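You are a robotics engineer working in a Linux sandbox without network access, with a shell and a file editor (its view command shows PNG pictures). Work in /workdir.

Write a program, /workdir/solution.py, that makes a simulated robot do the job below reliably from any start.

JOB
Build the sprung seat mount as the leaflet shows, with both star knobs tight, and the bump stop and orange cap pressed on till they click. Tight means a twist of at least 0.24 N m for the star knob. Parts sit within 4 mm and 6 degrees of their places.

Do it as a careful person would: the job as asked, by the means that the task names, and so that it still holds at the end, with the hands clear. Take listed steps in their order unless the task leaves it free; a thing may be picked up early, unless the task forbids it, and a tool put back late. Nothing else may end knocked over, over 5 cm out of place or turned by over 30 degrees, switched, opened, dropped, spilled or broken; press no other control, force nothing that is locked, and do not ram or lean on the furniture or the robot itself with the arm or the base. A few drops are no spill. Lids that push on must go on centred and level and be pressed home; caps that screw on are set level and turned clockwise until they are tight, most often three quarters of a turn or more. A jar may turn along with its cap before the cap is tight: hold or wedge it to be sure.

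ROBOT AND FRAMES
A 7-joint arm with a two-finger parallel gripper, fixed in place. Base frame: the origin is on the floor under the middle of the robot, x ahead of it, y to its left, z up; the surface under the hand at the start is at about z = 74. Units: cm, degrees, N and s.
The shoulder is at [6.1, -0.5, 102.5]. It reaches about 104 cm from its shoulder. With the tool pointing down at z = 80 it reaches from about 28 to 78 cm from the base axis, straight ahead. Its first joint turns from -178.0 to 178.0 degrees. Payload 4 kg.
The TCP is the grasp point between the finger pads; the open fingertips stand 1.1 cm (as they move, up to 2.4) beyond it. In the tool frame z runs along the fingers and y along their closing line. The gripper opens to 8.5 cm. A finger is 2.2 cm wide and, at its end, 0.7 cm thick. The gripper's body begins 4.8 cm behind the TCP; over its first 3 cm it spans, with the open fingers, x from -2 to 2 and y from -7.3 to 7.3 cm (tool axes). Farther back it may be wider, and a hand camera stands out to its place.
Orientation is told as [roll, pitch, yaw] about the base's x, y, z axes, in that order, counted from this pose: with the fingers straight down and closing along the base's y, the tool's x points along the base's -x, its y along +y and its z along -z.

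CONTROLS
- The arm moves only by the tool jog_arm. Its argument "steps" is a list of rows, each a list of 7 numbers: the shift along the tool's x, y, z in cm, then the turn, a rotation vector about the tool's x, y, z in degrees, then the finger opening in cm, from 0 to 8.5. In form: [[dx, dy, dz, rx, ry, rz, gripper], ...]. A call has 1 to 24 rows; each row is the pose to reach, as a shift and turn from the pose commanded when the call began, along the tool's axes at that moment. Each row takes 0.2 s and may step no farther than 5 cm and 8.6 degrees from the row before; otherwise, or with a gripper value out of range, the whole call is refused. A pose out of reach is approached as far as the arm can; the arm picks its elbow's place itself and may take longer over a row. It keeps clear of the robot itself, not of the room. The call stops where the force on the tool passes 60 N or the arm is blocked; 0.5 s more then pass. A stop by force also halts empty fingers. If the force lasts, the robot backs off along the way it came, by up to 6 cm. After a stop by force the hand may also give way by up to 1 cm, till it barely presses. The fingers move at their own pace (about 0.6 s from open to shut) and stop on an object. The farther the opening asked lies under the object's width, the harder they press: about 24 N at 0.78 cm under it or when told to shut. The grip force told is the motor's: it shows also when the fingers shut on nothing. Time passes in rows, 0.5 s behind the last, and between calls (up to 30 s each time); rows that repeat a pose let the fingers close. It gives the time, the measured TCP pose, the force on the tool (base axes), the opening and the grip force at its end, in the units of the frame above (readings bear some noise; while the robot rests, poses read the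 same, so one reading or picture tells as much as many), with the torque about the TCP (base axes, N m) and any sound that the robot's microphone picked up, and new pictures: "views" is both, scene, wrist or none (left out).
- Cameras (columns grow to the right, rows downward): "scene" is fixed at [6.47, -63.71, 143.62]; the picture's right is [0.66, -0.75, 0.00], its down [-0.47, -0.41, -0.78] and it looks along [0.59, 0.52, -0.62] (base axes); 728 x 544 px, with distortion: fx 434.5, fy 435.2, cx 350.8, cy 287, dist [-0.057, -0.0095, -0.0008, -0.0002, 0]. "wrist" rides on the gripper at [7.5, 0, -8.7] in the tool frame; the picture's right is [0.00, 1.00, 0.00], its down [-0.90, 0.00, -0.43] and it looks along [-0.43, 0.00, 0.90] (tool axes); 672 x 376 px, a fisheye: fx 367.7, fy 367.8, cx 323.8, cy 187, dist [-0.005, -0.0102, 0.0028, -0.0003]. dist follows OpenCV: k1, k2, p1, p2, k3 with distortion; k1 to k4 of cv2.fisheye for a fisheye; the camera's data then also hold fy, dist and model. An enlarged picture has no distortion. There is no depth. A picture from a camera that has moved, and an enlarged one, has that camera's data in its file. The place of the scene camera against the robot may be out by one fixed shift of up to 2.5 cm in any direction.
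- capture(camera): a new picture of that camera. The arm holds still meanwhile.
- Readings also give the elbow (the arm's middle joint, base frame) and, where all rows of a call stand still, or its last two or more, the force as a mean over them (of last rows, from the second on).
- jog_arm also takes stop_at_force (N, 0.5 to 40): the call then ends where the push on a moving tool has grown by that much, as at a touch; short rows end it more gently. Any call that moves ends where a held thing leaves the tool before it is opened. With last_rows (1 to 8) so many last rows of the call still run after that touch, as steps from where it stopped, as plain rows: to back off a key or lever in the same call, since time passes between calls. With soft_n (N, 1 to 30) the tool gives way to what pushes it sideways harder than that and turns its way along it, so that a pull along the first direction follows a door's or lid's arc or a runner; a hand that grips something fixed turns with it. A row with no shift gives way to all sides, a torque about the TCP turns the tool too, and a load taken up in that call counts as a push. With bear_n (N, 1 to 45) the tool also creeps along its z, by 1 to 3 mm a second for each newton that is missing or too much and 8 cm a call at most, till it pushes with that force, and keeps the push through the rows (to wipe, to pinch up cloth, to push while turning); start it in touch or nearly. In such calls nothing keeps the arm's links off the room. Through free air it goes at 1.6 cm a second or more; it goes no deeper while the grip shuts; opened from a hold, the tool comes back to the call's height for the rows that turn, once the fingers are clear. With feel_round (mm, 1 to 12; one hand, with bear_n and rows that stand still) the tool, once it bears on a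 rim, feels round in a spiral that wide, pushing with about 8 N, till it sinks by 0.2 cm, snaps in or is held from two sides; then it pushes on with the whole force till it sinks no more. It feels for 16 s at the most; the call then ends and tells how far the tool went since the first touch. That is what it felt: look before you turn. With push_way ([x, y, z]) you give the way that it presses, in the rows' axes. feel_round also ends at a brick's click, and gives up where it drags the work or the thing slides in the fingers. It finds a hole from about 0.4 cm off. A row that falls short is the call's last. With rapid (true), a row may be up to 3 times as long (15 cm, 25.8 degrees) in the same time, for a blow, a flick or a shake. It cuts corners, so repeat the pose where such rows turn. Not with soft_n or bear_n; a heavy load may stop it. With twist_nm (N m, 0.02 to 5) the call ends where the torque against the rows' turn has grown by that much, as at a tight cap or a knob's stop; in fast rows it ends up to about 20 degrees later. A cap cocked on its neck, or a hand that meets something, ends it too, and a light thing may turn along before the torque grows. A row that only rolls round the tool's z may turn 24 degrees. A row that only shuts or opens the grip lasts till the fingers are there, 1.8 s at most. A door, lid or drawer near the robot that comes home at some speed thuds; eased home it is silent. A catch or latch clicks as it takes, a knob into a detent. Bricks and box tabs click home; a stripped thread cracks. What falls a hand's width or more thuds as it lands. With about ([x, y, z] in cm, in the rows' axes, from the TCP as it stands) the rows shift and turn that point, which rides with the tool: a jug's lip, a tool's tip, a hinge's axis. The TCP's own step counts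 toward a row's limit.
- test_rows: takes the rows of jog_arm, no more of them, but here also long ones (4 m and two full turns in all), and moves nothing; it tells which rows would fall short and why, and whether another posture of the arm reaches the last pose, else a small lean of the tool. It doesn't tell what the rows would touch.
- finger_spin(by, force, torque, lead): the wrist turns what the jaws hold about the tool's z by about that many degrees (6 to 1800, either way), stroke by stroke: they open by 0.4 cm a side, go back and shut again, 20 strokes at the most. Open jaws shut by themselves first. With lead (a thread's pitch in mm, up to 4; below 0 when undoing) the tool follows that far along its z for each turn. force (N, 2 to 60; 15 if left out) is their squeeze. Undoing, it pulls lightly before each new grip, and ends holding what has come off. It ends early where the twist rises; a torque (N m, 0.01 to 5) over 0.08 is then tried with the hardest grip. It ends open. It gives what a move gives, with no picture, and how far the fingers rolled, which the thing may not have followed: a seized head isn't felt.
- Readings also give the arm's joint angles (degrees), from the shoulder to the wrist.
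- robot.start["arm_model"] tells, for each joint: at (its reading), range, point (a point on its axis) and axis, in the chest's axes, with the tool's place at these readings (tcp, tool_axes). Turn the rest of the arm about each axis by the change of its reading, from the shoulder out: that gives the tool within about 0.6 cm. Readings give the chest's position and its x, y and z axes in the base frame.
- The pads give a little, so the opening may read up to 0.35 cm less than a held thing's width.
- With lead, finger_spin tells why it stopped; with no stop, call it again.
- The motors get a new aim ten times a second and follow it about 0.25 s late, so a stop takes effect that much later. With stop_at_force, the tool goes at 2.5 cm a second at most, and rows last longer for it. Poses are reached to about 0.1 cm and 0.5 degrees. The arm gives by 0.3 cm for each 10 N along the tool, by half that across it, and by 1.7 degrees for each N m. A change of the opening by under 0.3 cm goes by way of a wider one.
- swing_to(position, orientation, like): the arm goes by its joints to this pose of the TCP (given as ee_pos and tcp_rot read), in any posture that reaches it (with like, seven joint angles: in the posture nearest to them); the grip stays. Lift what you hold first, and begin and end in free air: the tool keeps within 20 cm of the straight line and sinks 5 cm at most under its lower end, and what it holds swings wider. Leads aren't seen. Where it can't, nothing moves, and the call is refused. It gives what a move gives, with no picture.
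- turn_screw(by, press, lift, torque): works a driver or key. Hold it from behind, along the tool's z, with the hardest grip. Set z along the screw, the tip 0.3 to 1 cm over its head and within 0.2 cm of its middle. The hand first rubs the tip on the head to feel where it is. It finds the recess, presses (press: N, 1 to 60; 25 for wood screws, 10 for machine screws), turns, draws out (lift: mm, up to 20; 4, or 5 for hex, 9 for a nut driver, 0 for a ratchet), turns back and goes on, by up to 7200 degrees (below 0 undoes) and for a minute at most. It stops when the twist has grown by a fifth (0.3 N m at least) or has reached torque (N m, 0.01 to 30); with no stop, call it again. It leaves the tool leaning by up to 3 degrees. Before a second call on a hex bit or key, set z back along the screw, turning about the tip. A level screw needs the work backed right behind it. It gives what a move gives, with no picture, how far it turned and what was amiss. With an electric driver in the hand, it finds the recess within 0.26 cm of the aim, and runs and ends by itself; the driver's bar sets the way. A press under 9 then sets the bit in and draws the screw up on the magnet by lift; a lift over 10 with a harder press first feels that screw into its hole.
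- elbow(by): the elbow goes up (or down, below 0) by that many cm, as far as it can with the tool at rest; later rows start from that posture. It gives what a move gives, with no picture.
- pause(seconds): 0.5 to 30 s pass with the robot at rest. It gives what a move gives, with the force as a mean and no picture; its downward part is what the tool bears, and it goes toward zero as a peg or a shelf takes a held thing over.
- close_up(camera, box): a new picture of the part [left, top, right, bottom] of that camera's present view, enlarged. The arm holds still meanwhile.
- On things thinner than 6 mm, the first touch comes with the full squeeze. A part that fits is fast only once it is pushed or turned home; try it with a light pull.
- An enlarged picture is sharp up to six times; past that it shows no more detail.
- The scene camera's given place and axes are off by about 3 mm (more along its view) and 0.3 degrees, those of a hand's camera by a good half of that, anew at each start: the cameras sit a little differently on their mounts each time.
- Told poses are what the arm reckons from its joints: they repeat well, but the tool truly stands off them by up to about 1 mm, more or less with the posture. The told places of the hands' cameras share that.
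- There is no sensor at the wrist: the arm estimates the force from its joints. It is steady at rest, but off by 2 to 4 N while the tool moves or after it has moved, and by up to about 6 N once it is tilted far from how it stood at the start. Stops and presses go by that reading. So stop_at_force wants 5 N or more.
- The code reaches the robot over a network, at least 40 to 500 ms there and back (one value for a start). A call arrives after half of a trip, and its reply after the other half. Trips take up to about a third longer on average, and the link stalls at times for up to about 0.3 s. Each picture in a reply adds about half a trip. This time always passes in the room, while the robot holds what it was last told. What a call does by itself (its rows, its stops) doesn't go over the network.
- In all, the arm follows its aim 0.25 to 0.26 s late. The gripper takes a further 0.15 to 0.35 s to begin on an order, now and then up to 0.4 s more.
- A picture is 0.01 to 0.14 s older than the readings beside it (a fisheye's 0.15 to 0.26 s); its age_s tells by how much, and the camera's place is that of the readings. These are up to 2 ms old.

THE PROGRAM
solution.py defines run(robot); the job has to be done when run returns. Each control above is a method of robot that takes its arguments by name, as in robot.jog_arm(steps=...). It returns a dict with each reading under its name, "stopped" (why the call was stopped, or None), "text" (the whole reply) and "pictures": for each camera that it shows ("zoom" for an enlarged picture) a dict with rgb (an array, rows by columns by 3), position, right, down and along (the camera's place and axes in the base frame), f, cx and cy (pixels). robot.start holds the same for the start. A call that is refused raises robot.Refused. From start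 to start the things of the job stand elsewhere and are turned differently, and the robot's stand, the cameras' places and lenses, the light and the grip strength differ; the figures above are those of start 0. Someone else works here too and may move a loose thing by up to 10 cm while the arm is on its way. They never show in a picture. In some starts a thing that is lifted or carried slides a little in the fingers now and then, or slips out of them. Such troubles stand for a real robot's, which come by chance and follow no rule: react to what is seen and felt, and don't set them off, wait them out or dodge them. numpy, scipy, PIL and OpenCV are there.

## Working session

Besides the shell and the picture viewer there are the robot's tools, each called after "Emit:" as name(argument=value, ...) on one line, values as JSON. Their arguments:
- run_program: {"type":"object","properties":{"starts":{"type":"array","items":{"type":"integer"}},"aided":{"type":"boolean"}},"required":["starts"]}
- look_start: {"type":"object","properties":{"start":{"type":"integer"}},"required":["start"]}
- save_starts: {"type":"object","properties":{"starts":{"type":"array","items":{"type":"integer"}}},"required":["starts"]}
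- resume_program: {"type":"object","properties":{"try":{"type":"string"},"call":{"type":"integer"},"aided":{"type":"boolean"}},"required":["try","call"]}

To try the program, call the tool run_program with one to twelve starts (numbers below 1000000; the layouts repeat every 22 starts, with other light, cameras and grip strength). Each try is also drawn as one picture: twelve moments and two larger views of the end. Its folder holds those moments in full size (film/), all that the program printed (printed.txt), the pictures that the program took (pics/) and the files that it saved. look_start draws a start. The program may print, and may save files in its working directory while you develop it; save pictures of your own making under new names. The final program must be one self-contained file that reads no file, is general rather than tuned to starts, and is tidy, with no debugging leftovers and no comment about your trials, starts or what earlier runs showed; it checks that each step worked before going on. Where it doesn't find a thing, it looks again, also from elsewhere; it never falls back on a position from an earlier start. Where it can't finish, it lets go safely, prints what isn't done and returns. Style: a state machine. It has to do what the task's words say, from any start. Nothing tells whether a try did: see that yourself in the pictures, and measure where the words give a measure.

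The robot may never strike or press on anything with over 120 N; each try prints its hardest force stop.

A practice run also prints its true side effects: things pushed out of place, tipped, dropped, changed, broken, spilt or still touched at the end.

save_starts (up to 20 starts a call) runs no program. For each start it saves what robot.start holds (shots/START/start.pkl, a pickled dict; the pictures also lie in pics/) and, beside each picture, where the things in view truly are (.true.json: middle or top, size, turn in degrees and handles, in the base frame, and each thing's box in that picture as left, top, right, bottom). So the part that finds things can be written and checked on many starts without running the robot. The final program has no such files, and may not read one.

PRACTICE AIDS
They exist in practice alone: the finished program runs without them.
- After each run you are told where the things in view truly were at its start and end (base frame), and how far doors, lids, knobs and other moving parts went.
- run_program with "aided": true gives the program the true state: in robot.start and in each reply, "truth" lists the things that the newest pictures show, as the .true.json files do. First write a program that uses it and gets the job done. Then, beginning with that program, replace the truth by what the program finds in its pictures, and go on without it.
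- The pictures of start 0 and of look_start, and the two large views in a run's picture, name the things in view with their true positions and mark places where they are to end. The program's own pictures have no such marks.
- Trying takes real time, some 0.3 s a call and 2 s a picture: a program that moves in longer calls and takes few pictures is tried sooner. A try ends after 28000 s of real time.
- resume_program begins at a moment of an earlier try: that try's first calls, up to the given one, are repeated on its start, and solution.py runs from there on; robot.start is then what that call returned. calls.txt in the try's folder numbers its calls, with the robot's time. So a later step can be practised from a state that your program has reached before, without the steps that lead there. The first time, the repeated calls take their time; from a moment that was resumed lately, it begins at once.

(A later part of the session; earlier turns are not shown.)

```bash
cd /workdir; ls; wc -l src/*.py; ls runs | tail -5; cat dev/build.py
```

```text
dev
pics
runs
shots
solution.py
src
start0
tmp
   102 src/a_head.py
   147 src/b_shapes.py
   104 src/c_parts.py
   216 src/d_view.py
    80 src/e_arm.py
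   187 src/f_control.py
   216 src/g_see.py
   285 src/h_world.py
   312 src/i_plan.py
    73 src/j_measure.py
   585 src/k_job.py
  2307 total
029_start29
029_start30
029_start31
029_start32
029_start34
"""python dev/build.py [final] [left=N] [resume=RUN:CALL[:STATE]]"""
import glob,sys,pickle
src=''.join(open(f).read() for f in sorted(glob.glob('/workdir/src/[a-z]_*.py')))
args=dict(a.split('=') if '=' in a else (a,1) for a in sys.argv[1:])
if 'final' not in args:
    res=None
    if 'resume' in args:
        run,call,*name=args['resume'].split(':')
        S=[s for s in pickle.load(open(f'/workdir/runs/{run}/dbg.pkl','rb'))['states'] if s[0]==int(call) and (not name or s[1]==name[0])][0]
        res=pickle.dumps(S); print('resume at',S[:2])
    src+=f"\nSTOP_AT_LEFT={args.get('left',-1)}\nDEV_TRIES={args.get('tries',6)}\nMORE_STATES=[]\nRESUME={res!r}\n"+open('/workdir/dev/debug.py').read()
    if 'extra' in args: src+=open(args['extra']).read()
compile(src,'solution.py','exec')
open('/workdir/solution.py','w').write(src); print(len(src.split('\n')),'lines')
```

```bash
cd /workdir; cat src/a_head.py src/b_shapes.py src/c_parts.py
```

```text
"""Builds the sprung seat mount of the leaflet with one arm and its hand camera.

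Units are cm, degrees and N, in the robot's base frame unless a name says otherwise.
"""
import copy
import itertools
import re

import cv2
import numpy as np
from scipy import ndimage
from scipy.optimize import least_squares
from scipy.spatial import ConvexHull, cKDTree
from scipy.spatial.transform import Rotation

UP = np.array([0.0, 0.0, 1.0])


# ----------------------------------------------------------------------------- geometry

def unit(v):
    v = np.asarray(v, float)
    return v / np.maximum(np.linalg.norm(v, axis=-1, keepdims=True), 1e-12)


def turn(rotvec):
    """Rotation matrix of a rotation vector in degrees."""
    return Rotation.from_rotvec(np.asarray(rotvec, float), degrees=True).as_matrix()


def turn_z(angle):
    return turn([0.0, 0.0, angle])


def rotvec(matrix):
    return Rotation.from_matrix(matrix).as_rotvec(degrees=True)


def angle_between(a, b):
    return float(np.degrees(np.arctan2(np.linalg.norm(np.cross(a, b)), np.dot(a, b))))


def align(a, b):
    """The smallest rotation that takes direction a to direction b."""
    axis = np.cross(a, b)
    if np.linalg.norm(axis) < 1e-9:
        axis = np.cross(a, [1.0, 0.0, 0.0] if abs(unit(a)[0]) < 0.9 else [0.0, 1.0, 0.0])
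    return turn(unit(axis) * angle_between(a, b))


def wrap(angle, period=360.0):
    return (angle + period / 2) % period - period / 2


def heading(v):
    return float(np.degrees(np.arctan2(v[1], v[0])))


def level(angle):
    """The horizontal unit vector with that heading."""
    return np.array([np.cos(np.radians(angle)), np.sin(np.radians(angle)), 0.0])


def flat_distance(a, b):
    return float(np.hypot(a[0] - b[0], a[1] - b[1]))


class Pose:
    """A rigid placement: position p and axes R (columns)."""

    def __init__(self, p=(0, 0, 0), R=None):
        self.p = np.array(p, float)
        self.R = np.eye(3) if R is None else np.array(R, float)

    def __matmul__(self, other):
        return Pose(self.apply(other.p), self.R @ other.R)

    def inverse(self):
        return Pose(-self.R.T @ self.p, self.R.T)

    def apply(self, points):
        return np.asarray(points, float) @ self.R.T + self.p

    def local(self, points):
        return (np.asarray(points, float) - self.p) @ self.R

    def shifted(self, by):
        return Pose(self.p + by, self.R)

    def raised(self, by):
        return self.shifted(UP * by)

    def turned(self, R, about):
        return Pose(about + R @ (self.p - about), R @ self.R)

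    @property
    def axis(self):
        return self.R[:, 2]

    @property
    def tilt(self):
        return angle_between(self.axis, UP)


# ----------------------------------------------------------------------------- shapes

class Lathe:
    """A turned solid: a profile of (radius, height) corners, bottom first, up the outside.

    lobes = (count, depth) makes it a star. With smooth, only its outline shows as an edge.
    """
    CELL = 0.01

    def __init__(self, profile, at=(0, 0, 0), lobes=(0, 0.0), smooth=False, sides=72):
        self.profile = np.array(profile, float)
        self.at, self.lobes, self.smooth = np.array(at, float), lobes, smooth
        self.radius = self.profile[:, 0].max() * (1 + lobes[1])
        self.low, self.high = self.profile[:, 1].min(), self.profile[:, 1].max()
        phi = np.arange(sides) * 2 * np.pi / sides
        r = self.profile[:, :1] * self.swell(phi)
        z = np.broadcast_to(self.profile[:, 1:], r.shape)
        self.grid = np.stack([r * np.cos(phi), r * np.sin(phi), z], -1) + self.at
        above, beside = np.roll(self.grid, -1, 0), np.roll(self.grid, -1, 1)
        across = np.roll(above, -1, 1)
        self.normals = np.cross(across - self.grid, above - beside)
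        self.middles = (self.grid + above + beside + across) / 4
        half = (self.profile - [0, self.low]) / self.CELL
        both = np.vstack([half, half[::-1] * [-1, 1]])
        self.section = np.zeros((int(half[:, 1].max()) + 5, int(half[:, 0].max()) + 5), np.uint8)
        for outline in (both[:len(half)], both[len(half):]):
            cv2.fillPoly(self.section, [np.round(outline + [0, 2]).astype(np.int32)], 1)
        self.section = cv2.erode(self.section, np.ones((5, 5), np.uint8))

    def swell(self, phi):
        return 1 + self.lobes[1] * np.cos(self.lobes[0] * phi)

    def edges(self, eye):
        """Points and tangents of the rims and outlines that face the eye."""
        front = np.einsum('ijk,ijk->ij', self.normals, eye - self.middles) > 0
        below = np.roll(front, 1, 0)
        rim = (front != below) if self.smooth else (front | below)
        rim &= self.profile[:, :1] > 0.05
        along = np.roll(self.grid, -1, 1) - np.roll(self.grid, 1, 1)
        points, tangents = [self.grid[rim]], [along[rim]]
        outward = (np.roll(self.profile, -1, 0) - self.profile)[:, 1:] > 0
        for i, j in zip(*np.nonzero((front != np.roll(front, 1, 1)) & outward)):
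            a, b = self.grid[i, j], self.grid[(i + 1) % len(self.grid), j]
            count = int(np.linalg.norm(b - a) / 0.14)
            points.append(a + np.outer((np.arange(count) + 0.5) / max(count, 1), b - a))
            tangents.append(np.tile(b - a, (count, 1)))
        return np.vstack(points), np.vstack(tangents)

    def inside(self, points):
        q = points - self.at
        r = np.hypot(q[..., 0], q[..., 1])
        if self.lobes[0]:
            r = r / self.swell(np.arctan2(q[..., 1], q[..., 0]))
        rows = np.clip(np.round((q[..., 2] - self.low) / self.CELL + 2), 0, self.section.shape[0] - 1)
        cols = np.minimum(np.round(r / self.CELL), self.section.shape[1] - 1)
        return self.section[rows.astype(int), cols.astype(int)] > 0

    def bounds(self):
        return (self.at + [-self.radius, -self.radius, self.low],
                self.at + [self.radius, self.radius, self.high])

    def skin(self, gap):
        """Points on the surface, about gap apart."""
        rings = []
        for a, b in zip(self.grid, np.roll(self.grid, -1, 0)):
            count = int(np.ceil(np.linalg.norm(b[0] - a[0]) / gap))
            rings += [a + (b - a) * k / count for k in range(count)]
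        step = max(1, min(9, int(self.grid.shape[1] * gap / (2 * np.pi * self.radius))))
        return np.vstack([ring[::step] for ring in rings])


class Slab:
    """A flat rectangular plate from height 0 up, with round holes (x, y, radius)."""

    def __init__(self, length, width, thickness, holes=()):
        self.half, self.holes = np.array([length / 2, width / 2]), holes
        self.thickness = thickness

    def edges(self, eye):
        corners = np.array([[1, -1], [1, 1], [-1, 1], [-1, -1], [1, -1]]) * self.half
        points, tangents = [], []
        for a, b in zip(corners, corners[1:]):
            count = int(np.linalg.norm(b - a) / 0.3)
            line = a + np.outer((np.arange(count) + 0.5) / count, b - a)
            for z in (0.0, self.thickness):
                points.append(np.c_[line, np.full(count, z)])
                tangents.append(np.tile(np.r_[b - a, 0], (count, 1)))
        phi = np.arange(28) * 2 * np.pi / 28
        ring = np.c_[np.cos(phi), np.sin(phi), 0 * phi]
        for x, y, r in self.holes:
            points.append(ring * r + [x, y, self.thickness if eye[2] > 0 else 0.0])
            tangents.append(np.cross(UP, ring))
        return np.vstack(points), np.vstack(tangents)

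    def inside(self, points):
        return ((np.abs(points[..., :2]) < self.half - 0.02).all(-1)
                & (np.abs(points[..., 2] - self.thickness / 2) < self.thickness / 2 - 0.02))

    def bounds(self):
        return np.r_[-self.half, 0.0], np.r_[self.half, self.thickness]

    def skin(self, gap):
        x, y = (np.linspace(-h, h, int(2 * h / gap) + 2) for h in self.half)
        return np.stack(np.meshgrid(x, y, [0.0, self.thickness]), -1).reshape(-1, 3)


def box_span(low, high, starts, directions):
    """Where along each ray it enters and leaves an upright box."""
    steps = np.where(np.abs(directions) < 1e-9, 1e-9, directions)
    a, b = (low - starts) / steps, (high - starts) / steps
    return np.maximum(np.minimum(a, b).max(-1), 0.0), np.maximum(a, b).min(-1)


class Shape:
    """A rigid thing made of lathes and slabs."""

    def __init__(self, *pieces, gap=0.5):
        self.pieces = pieces
        self.points = np.vstack([piece.skin(gap) for piece in pieces])
        self.hulls = [skin[ConvexHull(skin).vertices] for skin in (piece.skin(0.4) for piece in pieces)]
        self.height = self.points[:, 2].max()
        self.radius = np.hypot(self.points[:, 0], self.points[:, 1]).max()
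        self.middle = UP * (self.height + self.points[:, 2].min()) / 2
        self.span = np.linalg.norm(self.points - self.middle, axis=1).max()

    def outlines(self, pose):
        """The corners of each piece's convex hull, for the shape at this pose."""
        return [pose.apply(hull) for hull in self.hulls]

    def hides(self, points, eye):
        """Which points (own frame) this shape hides from the eye."""
        hidden = np.zeros(len(points), bool)
        directions = unit(eye - points)
        for piece in self.pieces:
            enter, leave = box_span(*piece.bounds(), points, directions)
            hit = np.nonzero((leave > enter + 0.02) & ~hidden)[0]
            share = np.linspace(0.12, 1, 22) ** 2
            t = enter[hit, None] + (leave - enter)[hit, None] * share
            hidden[hit] = piece.inside(points[hit, None] + t[..., None] * directions[hit, None]).any(1)
        return hidden

    def edges(self, eye):
        points, tangents = map(np.vstack, zip(*(piece.edges(eye) for piece in self.pieces)))
        seen = ~self.hides(points, eye)
        return points[seen], unit(tangents[seen])


# ----------------------------------------------------------------------------- the parts

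class Kind:
    """A sort of part.

    band: (low, high, width) of the stretch to grip it by; girth: the same for its widest stretch.
    tilts: how far its axis may stand from upright where it lies. most_lean: how far the hand
    may lean against that axis while it is mounted. reversible: it is the same either way up.
    """

    def __init__(self, name, colour, shape, band, girth=None, tilts=(0, 90), most_lean=50, reversible=False):
        self.name, self.colour, self.shape = name, colour, shape
        self.band, self.girth = band, girth or band
        self.tilts, self.most_lean, self.reversible = tilts, most_lean, reversible


def washer(radius, bore, low, high, edge):
    outside = [(radius - edge, low), (radius, low + edge), (radius, high - edge), (radius - edge, high)]
    return Shape(Lathe([(bore, low + 0.1), (bore + 0.1, low)] + (outside if edge else outside[1:3])
                       + [(bore + 0.1, high), (bore, high - 0.1)]))


def pin(radius, low, high, edge, at=(0, 0, 0)):
    return Lathe([(0, low), (radius, low), (radius, high - edge), (radius - edge, high), (0, high)],
                 at, sides=36)


def post(low, at=(0, 0, 0)):
    return Lathe([(0, low), (0.6, low), (0.6, POST_TOP - 1.35), (0.5, POST_TOP - 1.25),
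                  (0.5, POST_TOP - 0.1), (0.4, POST_TOP), (0, POST_TOP)], at, sides=36)


BASE_THICKNESS, PEG_TOP, POST_TOP, POST_X = 0.8, 1.8, 12.2, 8.0
PLATE_THICKNESS, SPINDLE_TOP = 0.6, 5.2
TRAY_SIZE, TRAY_FLOOR, RIM_HEIGHT, RIM_WIDTH = (31.2, 26.2), 0.4, 1.35, 0.45
LEAFLET_SIZE, LEAFLET_LEAN, LEAFLET_FOOT = (42.0, 30.0), 29.0, 19.0
TABLE, TABLE_THICKNESS = 74.0, 4.0

SEAT_PROFILE = [(0.675, 0.1), (0.775, 0), (2.5, 0), (2.5, 0.8), (1.435, 0.8), (1.435, 1.6),
                (1.235, 1.8), (0.775, 1.8), (0.675, 1.7)]
SEAT = Kind('spring seat', 'black', Shape(Lathe(SEAT_PROFILE)),
            (0.8, 1.6, 2.87), (0.0, 0.8, 5.0), tilts=(0, 90, 142, 180))
BUSH = Kind('guide bush', 'pale', Shape(Lathe([(r, 1.8 - z) for r, z in SEAT_PROFILE[::-1]])),
            (1.0, 1.8, 5.0), tilts=(0, 38, 90, 180))
SPRING = Kind('coil spring', 'red', Shape(Lathe(
    [(1.6, 0.3), (1.67, 0.12), (1.85, 0.05), (2.02, 0.12), (2.08, 0.3), (2.08, 6.65), (2.02, 6.83),
     (1.85, 6.9), (1.67, 6.83), (1.6, 6.65)], smooth=True)), (4.9, 6.9, 4.2), reversible=True)
BUMP = Kind('bump stop', 'black', Shape(Lathe(
    [(0, 1.0), (0.5, 1.0), (0.5, 0), (1.8, 0), (1.8, 1.8), (1.35, 2.2), (1.55, 2.8), (1.1, 3.2),
     (1.1, 3.7), (0.99, 3.91), (0.8, 4.0), (0, 4.0)])), (0.4, 1.8, 3.6), tilts=(0, 90, 105, 180), most_lean=15)
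BUFFER = Kind('rebound buffer', 'yellow', washer(1.5, 0.675, 0, 1.4, 0.1), (0.2, 1.3, 3.0), reversible=True)
KNOB = Kind('star knob', 'black', Shape(
    Lathe([(0, 1.0), (0.5, 1.0), (0.5, 0), (1.1, 0), (1.1, 1.4), (0, 1.4)]),
    Lathe([(0, 1.3), (1.7, 1.3), (1.78, 1.335), (1.815, 1.42), (1.815, 2.48), (1.78, 2.565), (1.7, 2.6),
           (0, 2.8)], lobes=(6, 0.098), smooth=True, sides=120)),
    (1.4, 2.5, 3.4), tilts=(0, 64, 90, 180), most_lean=8)
RACE = Kind('bearing race', 'pale', washer(2.4, 0.875, 0, 0.8, 0.07), (0.05, 0.75, 4.8), reversible=True)
CAGE = Kind('ball cage', 'yellow', washer(2.4, 0.875, 0.05, 0.85, 0), (0.1, 0.8, 4.75), reversible=True)
FLANGE = Kind('seat flange', 'pale', Shape(Lathe(
    [(0.875, 0.1), (0.975, 0), (4.2, 0), (4.2, 0.5), (1.6, 0.5), (1.6, 1.9), (1.5, 2.0), (0.975, 2.0),
     (0.875, 1.9)])), (0.5, 1.9, 3.2), (0.0, 0.5, 8.4), tilts=(0, 150, 180))
CAP = Kind('orange cap', 'orange',
           Shape(Lathe([(0, 1.0), (0.8, 1.0), (0.8, 0), (1.4, 0), (1.4, 1.3), (0, 1.6)])),
           (0.3, 1.3, 2.8), tilts=(0, 90, 180), most_lean=15)
PLATE = Kind('bridge plate', 'green', Shape(
    Slab(21.0, 5.2, PLATE_THICKNESS, [(POST_X, 0, 0.69), (-POST_X, 0, 0.69)]),
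    pin(0.8, PLATE_THICKNESS, SPINDLE_TOP, 0.2)), (1.6, 5.0, 1.6), tilts=(0,), most_lean=35)
ROUND_KINDS = (SEAT, BUMP, SPRING, BUSH, BUFFER, KNOB, RACE, CAGE, FLANGE, CAP)
PAIRED = (SEAT, SPRING, BUSH, BUFFER, KNOB)
FASTENED = (BUMP, KNOB, CAP)

BASE = Shape(Slab(25.0, 11.0, BASE_THICKNESS, [(x, y, 0.4) for x in (11, -11) for y in (4, -4)]),
             post(BASE_THICKNESS, (POST_X, 0, 0)), post(BASE_THICKNESS, (-POST_X, 0, 0)),
             pin(0.5, BASE_THICKNESS, PEG_TOP, 0.15))
TRAY = Shape(Slab(*TRAY_SIZE, 1.15), gap=2.0)


def fingertip(opening):
    """How far the fingertips stand beyond the TCP at this opening."""
    return 1.1 + 1.3 * (np.sqrt(1 - ((opening / 2 - 0.48) / 5.7) ** 2) - 0.75) / 0.25


def hand_boxes(opening):
    """Boxes (low corners, high corners) that enclose the hand, in the tool frame."""
    half, tip = opening / 2, fingertip(opening)
    finger = [((-1.1, half, tip - 1.2), (1.1, half + 0.75, tip)),
              ((-1.1, half, tip - 3.8), (1.1, half + 1.2, tip - 1.2)),
              ((-2.0, half, -6.0), (2.0, half + 3.1, tip - 3.7)),
              ((-2.0, 0.0, -10.0), (2.0, max(half + 3.1, 6.4), -4.8))]
    mirrored = [((a[0], -b[1], a[2]), (b[0], -a[1], b[2])) for a, b in finger]
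    body = [((-4.4, -4.4, -36.0), (4.4, 4.4, -7.8)), ((-6.5, -2.0, -13.5), (-3.5, 2.0, -8.0)),
            ((4.0, -1.8, -12.5), (10.5, 1.8, -7.9)), ((3.0, -4.7, -19.0), (8.5, 4.7, -14.0))]
    boxes = np.array(finger + mirrored + body)
    return boxes[:, 0], boxes[:, 1]


FINGER_BOXES = 8


def box_corners(low, high):
    pick = np.array([[i & 1, i >> 1 & 1, i >> 2] for i in range(8)], bool)
    return np.where(pick, high[..., None, :], low[..., None, :])
```

```bash
cd /workdir; cat src/d_view.py src/e_arm.py src/f_control.py
```

```text
# ----------------------------------------------------------------------------- pictures and fits

class View:
    """An enlarged picture of the hand camera, with the camera's corrected place.

    carried: the (shape, pose) of what the fingers hold, if anything, in a list.
    """

    def __init__(self, picture, tool, opening, mount, carried=()):
        self.rgb = picture['rgb']
        self.f, self.centre = picture['f'], np.array([picture['cx'], picture['cy']])
        self.size = np.array(self.rgb.shape[1::-1])
        self.told = Pose(picture['position'], np.c_[picture['right'], picture['down'], picture['along']])
        self.camera = self.told @ mount
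        self.tool, self.opening, self.carried = tool, opening, carried
        self.layers = {}

    def shrunk(self, factor):
        small = copy.copy(self)
        small.size = np.round(self.size * min(factor, 1.0)).astype(int)
        small.rgb = cv2.resize(self.rgb, tuple(small.size), interpolation=cv2.INTER_AREA)
        factor = small.size[0] / self.size[0]
        small.f, small.centre, small.layers = self.f * factor, (self.centre + 0.5) * factor - 0.5, {}
        return small

    def project(self, points):
        q = self.camera.local(points)
        return self.f * q[..., :2] / np.maximum(q[..., 2:], 0.05) + self.centre

    def on_level(self, pixels, z):
        """Where the rays through these pixels meet the level z."""
        q = (np.asarray(pixels, float) - self.centre) / self.f
        rays = np.concatenate([q, np.ones_like(q[..., :1])], -1) @ self.camera.R.T
        return self.camera.p + rays * (z - self.camera.p[2]) / np.minimum(rays[..., 2:], -0.05)

    def scale(self, point):
        """Pixels for each cm at that point."""
        return self.f / max(self.camera.local(point)[2], 1.0)

    def frames(self, pixels, margin=3):
        return ((pixels > margin) & (pixels < self.size - 1 - margin)).all(-1)

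    def hidden_by_hand(self, points):
        low, high = (b[:FINGER_BOXES, None] for b in hand_boxes(self.opening))
        starts = self.tool.local(points)
        enter, leave = box_span(low, high, starts, self.tool.local(self.camera.p) - starts)
        return (np.minimum(leave, 1.0) > enter + 0.01).any(0)

    def silhouette(self, clouds, grow=0):
        """Mask of the convex outlines of these point clouds."""
        mask = np.zeros(self.rgb.shape[:2], np.uint8)
        for cloud in clouds:
            cloud = cloud[self.camera.local(cloud)[:, 2] > 0.5]
            if len(cloud) > 2:
                pixels = np.round(np.clip(self.project(cloud), -8000, 8000)).astype(np.int32)
                cv2.fillConvexPoly(mask, cv2.convexHull(pixels), 1)
        return grown(mask, grow)

    def hand_mask(self):
        corners = box_corners(*hand_boxes(self.opening))[:FINGER_BOXES]
        load = [outline for shape, pose in self.carried for outline in shape.outlines(pose)]
        return self.silhouette([*self.tool.apply(corners), *load], 0.02 * self.f)

    def layer(self, colour, blur):
        """The picture as edges are sought in it, and the strength of its grain."""
        colour = colour if colour in ('red', 'green outline', 'blue outline') else None
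        if (colour, blur) not in self.layers:
            image = np.sqrt(255 * (self.rgb.astype(np.float32) + 4))
            if colour:
                red, green, blue = np.moveaxis(np.log(cv2.GaussianBlur(image, (0, 0), 0.8)), -1, 0)
                tint = {'red': red - green - 0.25, 'green outline': green - np.maximum(red, blue),
                        'blue outline': blue - red}[colour]
                image = np.repeat(np.clip(tint * 400, 0, 60)[..., None], 3, -1)
            image = cv2.GaussianBlur(image, (0, 0), blur)
            slope = np.linalg.norm(image[::4, 1:] - image[::4, :-1], axis=-1)
            self.layers[colour, blur] = image, max(float(np.median(slope)), 0.35 / blur)
        return self.layers[colour, blur]


def grown(mask, by):
    size = 2 * int(round(by)) + 1
    return cv2.dilate(mask.astype(np.uint8), cv2.getStructuringElement(cv2.MORPH_ELLIPSE, (size, size))) > 0


def eroded(mask, by):
    return ~grown(~mask, by)


def sample(image, pixels):
    pixels = pixels.astype(np.float32)
    return cv2.remap(image, pixels[..., 0], pixels[..., 1], cv2.INTER_LINEAR, borderMode=cv2.BORDER_REPLICATE)


class Fit:
    """Fits a shape's edges to one picture.

    spread: how far the pose may be from the guess, as shifts (cm) along and turns (degrees)
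    about axes. search: how far (cm) to look for it across the picture. others: (shape, pose)
    pairs that may hide it. Gives pose, support (the share of its edges that the picture
    shows), agreement (the same, or for its outline alone if that is more), framed (the share
    of it in the picture), seen (the same, less what the others hide) and evidence (edge length
    shown less length missed).
    """

    def __init__(self, view, shape, guess, spread, search=0.0, axes=None, others=(), colour=None):
        self.view, self.shape, self.colour = view, shape, colour
        self.others = [*others, *(pair for pair in view.carried if pair[0] is not shape)]
        self.pose, self.guess = guess, guess
        self.support = self.agreement = self.framed = self.seen = self.evidence = 0.0
        self.information = np.zeros((6, 6))
        self.spread = np.r_[spread[:3], np.radians(spread[3:])]
        self.prior = np.kron(np.eye(2), np.eye(3) if axes is None else axes.T) / self.spread[:, None]
        self.scale = view.scale(guess.apply(shape.middle))
        if not self.trace():
            return
        if search:
            self.sweep(search)
        reach = 1.5 if colour in ('green outline', 'blue outline') else 0.3
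        window = max(0.9 * min(self.spread[:3].max(), reach) * self.scale, 4.0)
        for step in range(14):
            if step % 3 == 0 and not self.trace():
                return
            self.improve(max(window * 0.75 ** max(step - 2, 0), 2.5))
        if self.trace():
            self.judge()

    def trace(self):
        """Picks the edge points that should show; False if there are too few."""
        view, eye = self.view, self.view.camera.p
        points, tangents = self.shape.edges(self.pose.local(eye))
        placed = self.pose.apply(points)
        keep = view.frames(view.project(placed)) & ~view.hidden_by_hand(placed)
        self.framed = float(keep.mean()) if len(keep) else 0.0
        for shape, pose in self.others:
            keep &= ~shape.hides(pose.local(placed), pose.local(eye))
        self.points, self.tangents = points[keep], tangents[keep]
        self.seen = float(keep.mean()) if len(keep) else 0.0
        return keep.sum() >= 12

    def projected(self):
        placed = self.pose.apply(self.points)
        pixels = self.view.project(placed)
        along = unit(self.view.project(placed + 0.01 * self.tangents @ self.pose.R.T) - pixels)
        return placed, pixels, along, along[:, ::-1] * [-1, 1]

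    def sweep(self, search):
        """Tries shifts on a grid, across the line of sight or along the table."""
        cell = max(1, int(round(search * self.scale / 9)))
        image, grain = self.view.layer(self.colour, max(1.0, 0.6 * cell))
        _, pixels, _, normals = self.projected()
        every = max(1, len(pixels) // 250)
        pixels, normals = pixels[::every], normals[::every]
        steps = np.arange(-9, 10) * cell
        shifts = np.stack(np.meshgrid(steps, steps), -1).reshape(-1, 2)
        shifts = shifts[np.linalg.norm(shifts, axis=1) <= search * self.scale + cell / 2]
        at = pixels + shifts[:, None]
        slope = np.linalg.norm(sample(image, at + normals * 0.5) - sample(image, at - normals * 0.5), axis=-1)
        best = shifts[np.argmax((slope / (slope + 6 * grain)).mean(1))]
        middle = self.view.camera.local(self.pose.apply(self.shape.middle))
        rate = self.scale * np.c_[np.eye(2), -middle[:2] / middle[2]] @ self.view.camera.R.T
        loose = np.linalg.inv(self.prior[:3, :3].T @ self.prior[:3, :3])
        self.pose = self.pose.shifted(loose @ rate.T @ np.linalg.solve(rate @ loose @ rate.T, best))

    def match(self, window):
        """For each edge point: its offset to the picture's nearest strong edge, and the weight."""
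        blur = 1.0 if window < 8 else 2.0
        image, grain = self.view.layer(self.colour, blur)
        placed, pixels, along, normals = self.projected()
        offsets = np.arange(-np.ceil(window / blur) * 2 - 2, np.ceil(window / blur) * 2 + 3) * blur / 2
        line = pixels[:, None] + normals[:, None] * offsets[:, None]
        strip = sum(sample(image, line + k * along[:, None]) for k in (-1.5, 0, 1.5)) / 3
        slope = np.linalg.norm(strip[:, 2:] - strip[:, :-2], axis=-1) / (blur * grain)
        middle, offsets = slope[:, 1:-1], offsets[2:-2]
        peaks = (middle >= slope[:, 2:]) & (middle > slope[:, :-2]) & (middle > 2.0)
        merit = peaks * middle / (middle + 6) * np.exp(-0.5 * (offsets / (0.7 * window)) ** 2)
        rows, best = np.arange(len(pixels)), merit.argmax(1)
        before, top, after = (slope[rows, best + k] for k in range(3))
        found = offsets[best] + blur / 4 * (before - after) / np.minimum(before - 2 * top + after, -1e-6)
        weight = (merit.max(1) > 0) * np.clip((top - 1.5) / 4, 0, 1)
        return placed, normals, np.where(weight > 0, found, 0.0), weight

    def improve(self, window):
        placed, normals, offset, weight = self.match(window)
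        camera, pivot = self.view.camera, self.pose.apply(self.shape.middle)
        q = camera.local(placed)
        slopes = np.c_[normals, -(normals * q[:, :2]).sum(1) / q[:, 2]] * (self.view.f / q[:, 2:])
        slopes = slopes @ camera.R.T
        jacobian = np.c_[slopes, np.cross(placed - pivot, slopes)]
        away = np.r_[pivot - self.guess.apply(self.shape.middle),
                     np.radians(rotvec(self.pose.R @ self.guess.R.T))]
        stiffness = self.prior.T @ self.prior
        noise = 0.8 * window
        step = np.zeros(6)
        for _ in range(4):
            share = weight / (1 + ((offset - jacobian @ step) / (0.3 * window)) ** 2) / noise ** 2
            self.information = jacobian.T @ (jacobian * share[:, None])
            step = np.linalg.solve(self.information + stiffness,
                                   jacobian.T @ (share * offset) - stiffness @ away)
        self.pose = self.pose.turned(turn(np.degrees(step[3:])), pivot).shifted(step[:3])

    def judge(self):
        slack = max(1.0, (0.1 if self.colour == 'red' else 0.025) * self.scale)
        _, _, offset, weight = self.match(max(2.5, slack))
        self.shown = (np.abs(offset) < slack) * np.minimum(2 * weight, 1)
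        pixels = self.projected()[1]
        hull = cv2.convexHull(self.view.project(np.vstack(self.shape.outlines(self.pose))).astype(np.float32))
        outline = np.array([cv2.pointPolygonTest(hull, (x, y), True) < 1.5 for x, y in pixels.tolist()])
        self.support = float(self.shown.mean())
        self.agreement = max(self.support, 0.9 * self.shown[outline].sum() / max(outline.sum(), 30))
        cells = np.round(pixels / max(3.0, 0.2 * self.scale)).astype(int)
        _, index = np.unique(cells, axis=0, return_inverse=True)
        shown = np.zeros(index.max() + 1)
        np.maximum.at(shown, index.ravel(), self.shown)
        self.evidence = float((shown - 0.5 * (1 - shown)).sum())


# ----------------------------------------------------------------------------- arm

SHOULDER = np.array([6.0, 0.0, 102.5])
UPPER_ARM, FOREARM, HAND_LENGTH = 42.1, 31.45, 30.95
TOOL_DOWN = np.diag([-1.0, 1.0, -1.0])
FULL_OPENING = 8.5


def azimuth(p):
    return heading(p - SHOULDER)


def reach_of(p):
    return flat_distance(p, SHOULDER)


def around(bearing, reach, z):
    return np.r_[SHOULDER[:2], z] + reach * level(bearing)


def tool_axes(bearing, lean, twist):
    """Tool axes from a lean (about the radial and the tangential axis) and a twist.

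    With no twist the camera stands on the side away from the robot.
    """
    return turn_z(bearing) @ turn([lean[0], lean[1], 0.0]) @ turn_z(twist + 180) @ TOOL_DOWN


def tool_coordinates(pose):
    """Azimuth, reach, height, the two leans and the twist of a tool pose."""
    bearing = azimuth(pose.p)
    R = turn_z(-bearing) @ pose.R
    lean = align(-UP, R[:, 2])
    twist = wrap(heading((lean.T @ R @ TOOL_DOWN)[:, 0]) - 180)
    return np.r_[bearing, reach_of(pose.p), pose.p[2], rotvec(lean)[:2], twist]


def tool_pose(c):
    return Pose(around(*c[:3]), tool_axes(c[0], c[3:5], c[5]))


def joints_for(pose):
    """Joint angles with the elbow up, or None where the wrist is out of reach."""
    wrist = pose.p - HAND_LENGTH * pose.axis - SHOULDER
    far = np.linalg.norm(wrist)
    bend = (far ** 2 - UPPER_ARM ** 2 - FOREARM ** 2) / (2 * UPPER_ARM * FOREARM)
    if abs(bend) > 1:
        return None
    q4 = np.arccos(bend)
    q2 = np.arccos(wrist[2] / far) - np.arctan2(FOREARM * np.sin(q4), UPPER_ARM + FOREARM * bend)
    q1, q2, q4 = heading(wrist), np.degrees(q2), np.degrees(q4)
    M = (turn_z(q1) @ turn([0.0, q2 + q4, 0.0])).T @ pose.R @ turn_z(180)
    q5 = wrap(heading(M[:, 2]), 180)
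    M = turn_z(-q5) @ M
    q6 = np.degrees(np.arctan2(M[0, 2], M[2, 2]))
    return np.array([q1, q2, 0.0, q4, -q5, q6, -np.degrees(np.arctan2(M[1, 0], M[1, 1]))])


def strain(pose):
    """Zero for an easy pose; over 1 it counts as out of reach."""
    q = joints_for(pose)
    if q is None:
        return 1.5 + np.linalg.norm(pose.p - HAND_LENGTH * pose.axis - SHOULDER) / 100
    return max(0.0, (42 - q[3]) / 22, (q[3] - 134) / 8, (8 - q[1]) / 12, (abs(q[5]) - 100) / 12,
               (abs(q[6]) - 125) / 32, (abs(q[4]) - 60) / 25, (abs(q[4]) - abs(q[5]) - 10) / 25)


def eased(c):
    """The same tool coordinates, leaned inward or outward just enough to be easy to reach."""
    best = None
    for extra in sorted(range(-45, 31, 3), key=abs):
        trial = c + [0, 0, 0, 0, extra, 0]
        value = strain(tool_pose(trial * [1, 1, 1, 1, 1, 0]))
        if best is None or value < best[0]:
            best = value, trial
        if value < 0.35:
            break
    return best[1]


CAMERA_IN_TOOL = Pose([7.5, 0.0, -8.7], np.c_[[0, 1, 0], [-0.9026, 0, -0.4305], [-0.4305, 0, 0.9026]])
FISHEYE_F, FISHEYE_CENTRE, FISHEYE_SIZE = 367.7, np.array([323.8, 187.0]), np.array([672, 376])
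WIDE = (74, 0, 574, 376)
STIFFNESS = 28.0


def between(a, b, share):
    return Pose(a.p + (b.p - a.p) * share, turn(rotvec(b.R @ a.R.T) * share) @ a.R)


def apart(a, b):
    return np.linalg.norm(b.p - a.p) > 0.02 or np.linalg.norm(rotvec(b.R @ a.R.T)) > 0.1


def straight(a, b, step=4.6):
    """Poses on the straight way from a to b, no farther apart than one row may go."""
    count = int(np.ceil(max(np.linalg.norm(b.p - a.p) / step, np.linalg.norm(rotvec(b.R @ a.R.T)) / 8, 1)))
    return [between(a, b, (k + 1) / count) for k in range(count)]


class Lost(Exception):
    """The part has left the fingers."""


class Blocked(Exception):
    """A move through what should be free air was stopped."""


class Arm:
    """The robot's controls in terms of poses.

    pose is measured and aim is commanded. load is the Thing in the fingers, in the tool frame.
    mount corrects the hand camera's told place.
    """

    def __init__(self, robot):
        self.robot = robot
        self.mount, self.load, self.sounds, self.idle_force = Pose(), None, '', 0.0
        self.read(robot.start)
        self.aim, self.grip = self.pose, min(self.opening, FULL_OPENING)

    def read(self, reply):
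        self.reply = reply
        axes = Rotation.from_euler('xyz', reply['tcp_rot'], degrees=True).as_matrix() @ TOOL_DOWN
        self.pose = Pose(reply['ee_pos'], axes)
        self.joints = np.array(reply['joint angles'])
        self.opening, self.squeeze = reply['opening'], reply['grasp_force']
        self.force = np.array(reply.get('mean force', reply['contact_force']))
        self.stopped = reply['stopped']
        self.sounds += str(reply.get('heard', ''))

    def call(self, control, **arguments):
        """Runs a control that decides by itself where the tool ends."""
        self.read(getattr(self.robot, control)(**arguments))
        self.aim = self.pose

    @property
    def part(self):
        """The pose of the load."""
        return self.pose @ self.load.pose

    @property
    def push(self):
        return self.force[2] - self.idle_force

    @property
    def clicked(self):
        return 'snap' in self.sounds or 'click' in self.sounds

    # ---- moving

    def follow(self, poses, free=False, **options):
        """Runs through the poses; False if the call was stopped. free: nothing is to be touched."""
        for first in range(0, len(poses), 24):
            start, stretch = self.aim, poses[first:first + 24]
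            rows = [[*start.local(q.p), *rotvec(start.R.T @ q.R), self.grip] for q in stretch]
            self.read(self.robot.jog_arm(steps=np.array(rows).tolist(), **options))
            self.track(start, stretch[-1], free, 'bear_n' in options)
            self.check_load()
            if self.stopped and free:
                raise Blocked(self.stopped)
            if self.stopped:
                return False
        return True

    def track(self, start, end, free, bearing):
        """Works out the pose that the robot now holds as its aim."""
        self.aim, way = end, end.p - start.p
        if self.stopped or bearing:
            along = end.axis if bearing else unit(way)
            self.aim = end.shifted(along * (along @ (self.pose.p - end.p)))
        astray = np.linalg.norm(self.pose.p - self.aim.p) > (0.5 if free else 2.5)
        if astray or angle_between(self.pose.R[:, 0], self.aim.R[:, 0]) > 4 or (free and self.stopped):
            self.aim = self.pose
        elif free:
            self.aim = between(self.aim, self.pose, min(1.0, 0.3 + np.linalg.norm(way) / 40))

    def check_load(self):
        if self.load is not None and (self.squeeze < 4 or self.opening < self.grip + 0.12):
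            self.read(self.robot.pause(seconds=0.6))
            if self.squeeze < 4 or self.opening < self.grip + 0.12:
                self.load, self.aim = None, self.pose
                raise Lost()

    def line(self, goal, hold=0, step=4.6, **options):
        return self.follow(straight(self.aim, goal, step) + [goal] * hold, **options)

    def feel_to(self, goal, step=4.6, force=10, hold=0):
        """Goes there slowly; False if it touched something on the way."""
        return self.line(goal, hold, step, stop_at_force=force)

    def true_up(self, goal):
        """Makes up for it if the tool has ended beside the goal, and takes the force as zero."""
        error = goal.p - self.pose.p
        if 0.11 < np.linalg.norm(error[:2]) < 0.6:
            self.follow([self.aim.shifted(0.8 * error)] * 2)
        self.idle_force = self.force[2]

    def ease_off(self):
        """Takes the push off the tool."""
        for _ in range(3):
            if self.push > 3.5:
                self.line(self.aim.raised((self.push - 1.0) / STIFFNESS), hold=2)
        self.aim = self.aim.raised(self.pose.p[2] - self.aim.p[2])

    def press(self, force):
        """Pushes down bit by bit, till something clicks or up to this force."""
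        for _ in range(16):
            if not self.clicked and self.push < force:
                self.line(self.aim.raised(-0.2), hold=2)

    def feel_round(self, force):
        """Lets the load find its pin, and pushes it on with this force."""
        self.follow([self.aim] * 2, bear_n=force, feel_round=5, push_way=(-UP @ self.aim.R).tolist())
        self.aim = self.pose
        self.ease_off()

        self.grip = float(np.clip(opening, 0.0, FULL_OPENING))
        self.follow([self.aim])

    def let_go(self, opening):
        self.load = None
        self.set_grip(opening)

    def arcs(self, stops):
        """Poses on a way by these stops, round the first joint, that does not wind the wrist up."""
        marks = [tool_coordinates(stop) for stop in stops]
        marks[0][5] = self.joints[6] + wrap(marks[0][5] - self.joints[6])
        way = []
        for a, b in zip(marks, marks[1:]):
            count = len(straight(tool_pose(a), tool_pose(b)))
            while True:
                poses = [tool_pose(a + (b - a) * k / count) for k in range(count + 1)]
                if all(len(straight(p, q)) == 1 for p, q in zip(poses, poses[1:])):
                    break
                count += 1 + count // 12
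            way += poses[1:]
        return way

    def swing(self, goal):
        """Goes there by the joints, into the posture with the elbow up."""
        orientation = Rotation.from_matrix(goal.R @ TOOL_DOWN).as_euler('xyz', degrees=True)
        self.call('swing_to', position=goal.p.tolist(), orientation=orientation.tolist(),
                  like=joints_for(goal).tolist())
        self.check_load()

    # ---- looking

    def picture(self, box=WIDE):
        reply = self.robot.close_up(camera='wrist', box=[int(round(edge)) for edge in box])
        carried = [] if self.load is None else [(self.load.shape, self.part)]
        return View(reply['pictures']['zoom'], self.pose, self.opening, self.mount, carried)

    def look_at(self, points, margin=1.0):
        """An enlarged picture that takes in these points, with a margin in cm."""
        q = (self.pose @ CAMERA_IN_TOOL).local(points)
        off_axis = np.arctan2(np.hypot(q[:, 0], q[:, 1]), q[:, 2])
        pixels = np.clip(FISHEYE_CENTRE + FISHEYE_F * off_axis[:, None] * unit(q[:, :2]), 0, FISHEYE_SIZE)
        spare = FISHEYE_F * margin / np.linalg.norm(q, axis=1).mean()
        low, high = pixels.min(0), pixels.max(0)
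        middle = np.clip((low + high) / 2, 40, FISHEYE_SIZE - 40)
        half = np.clip((high - low).max() / 2 + spare, 56, 280)
        half = np.minimum(half, np.minimum(middle, FISHEYE_SIZE - middle))
        return self.picture([*(middle - half), *(middle + half)])
```

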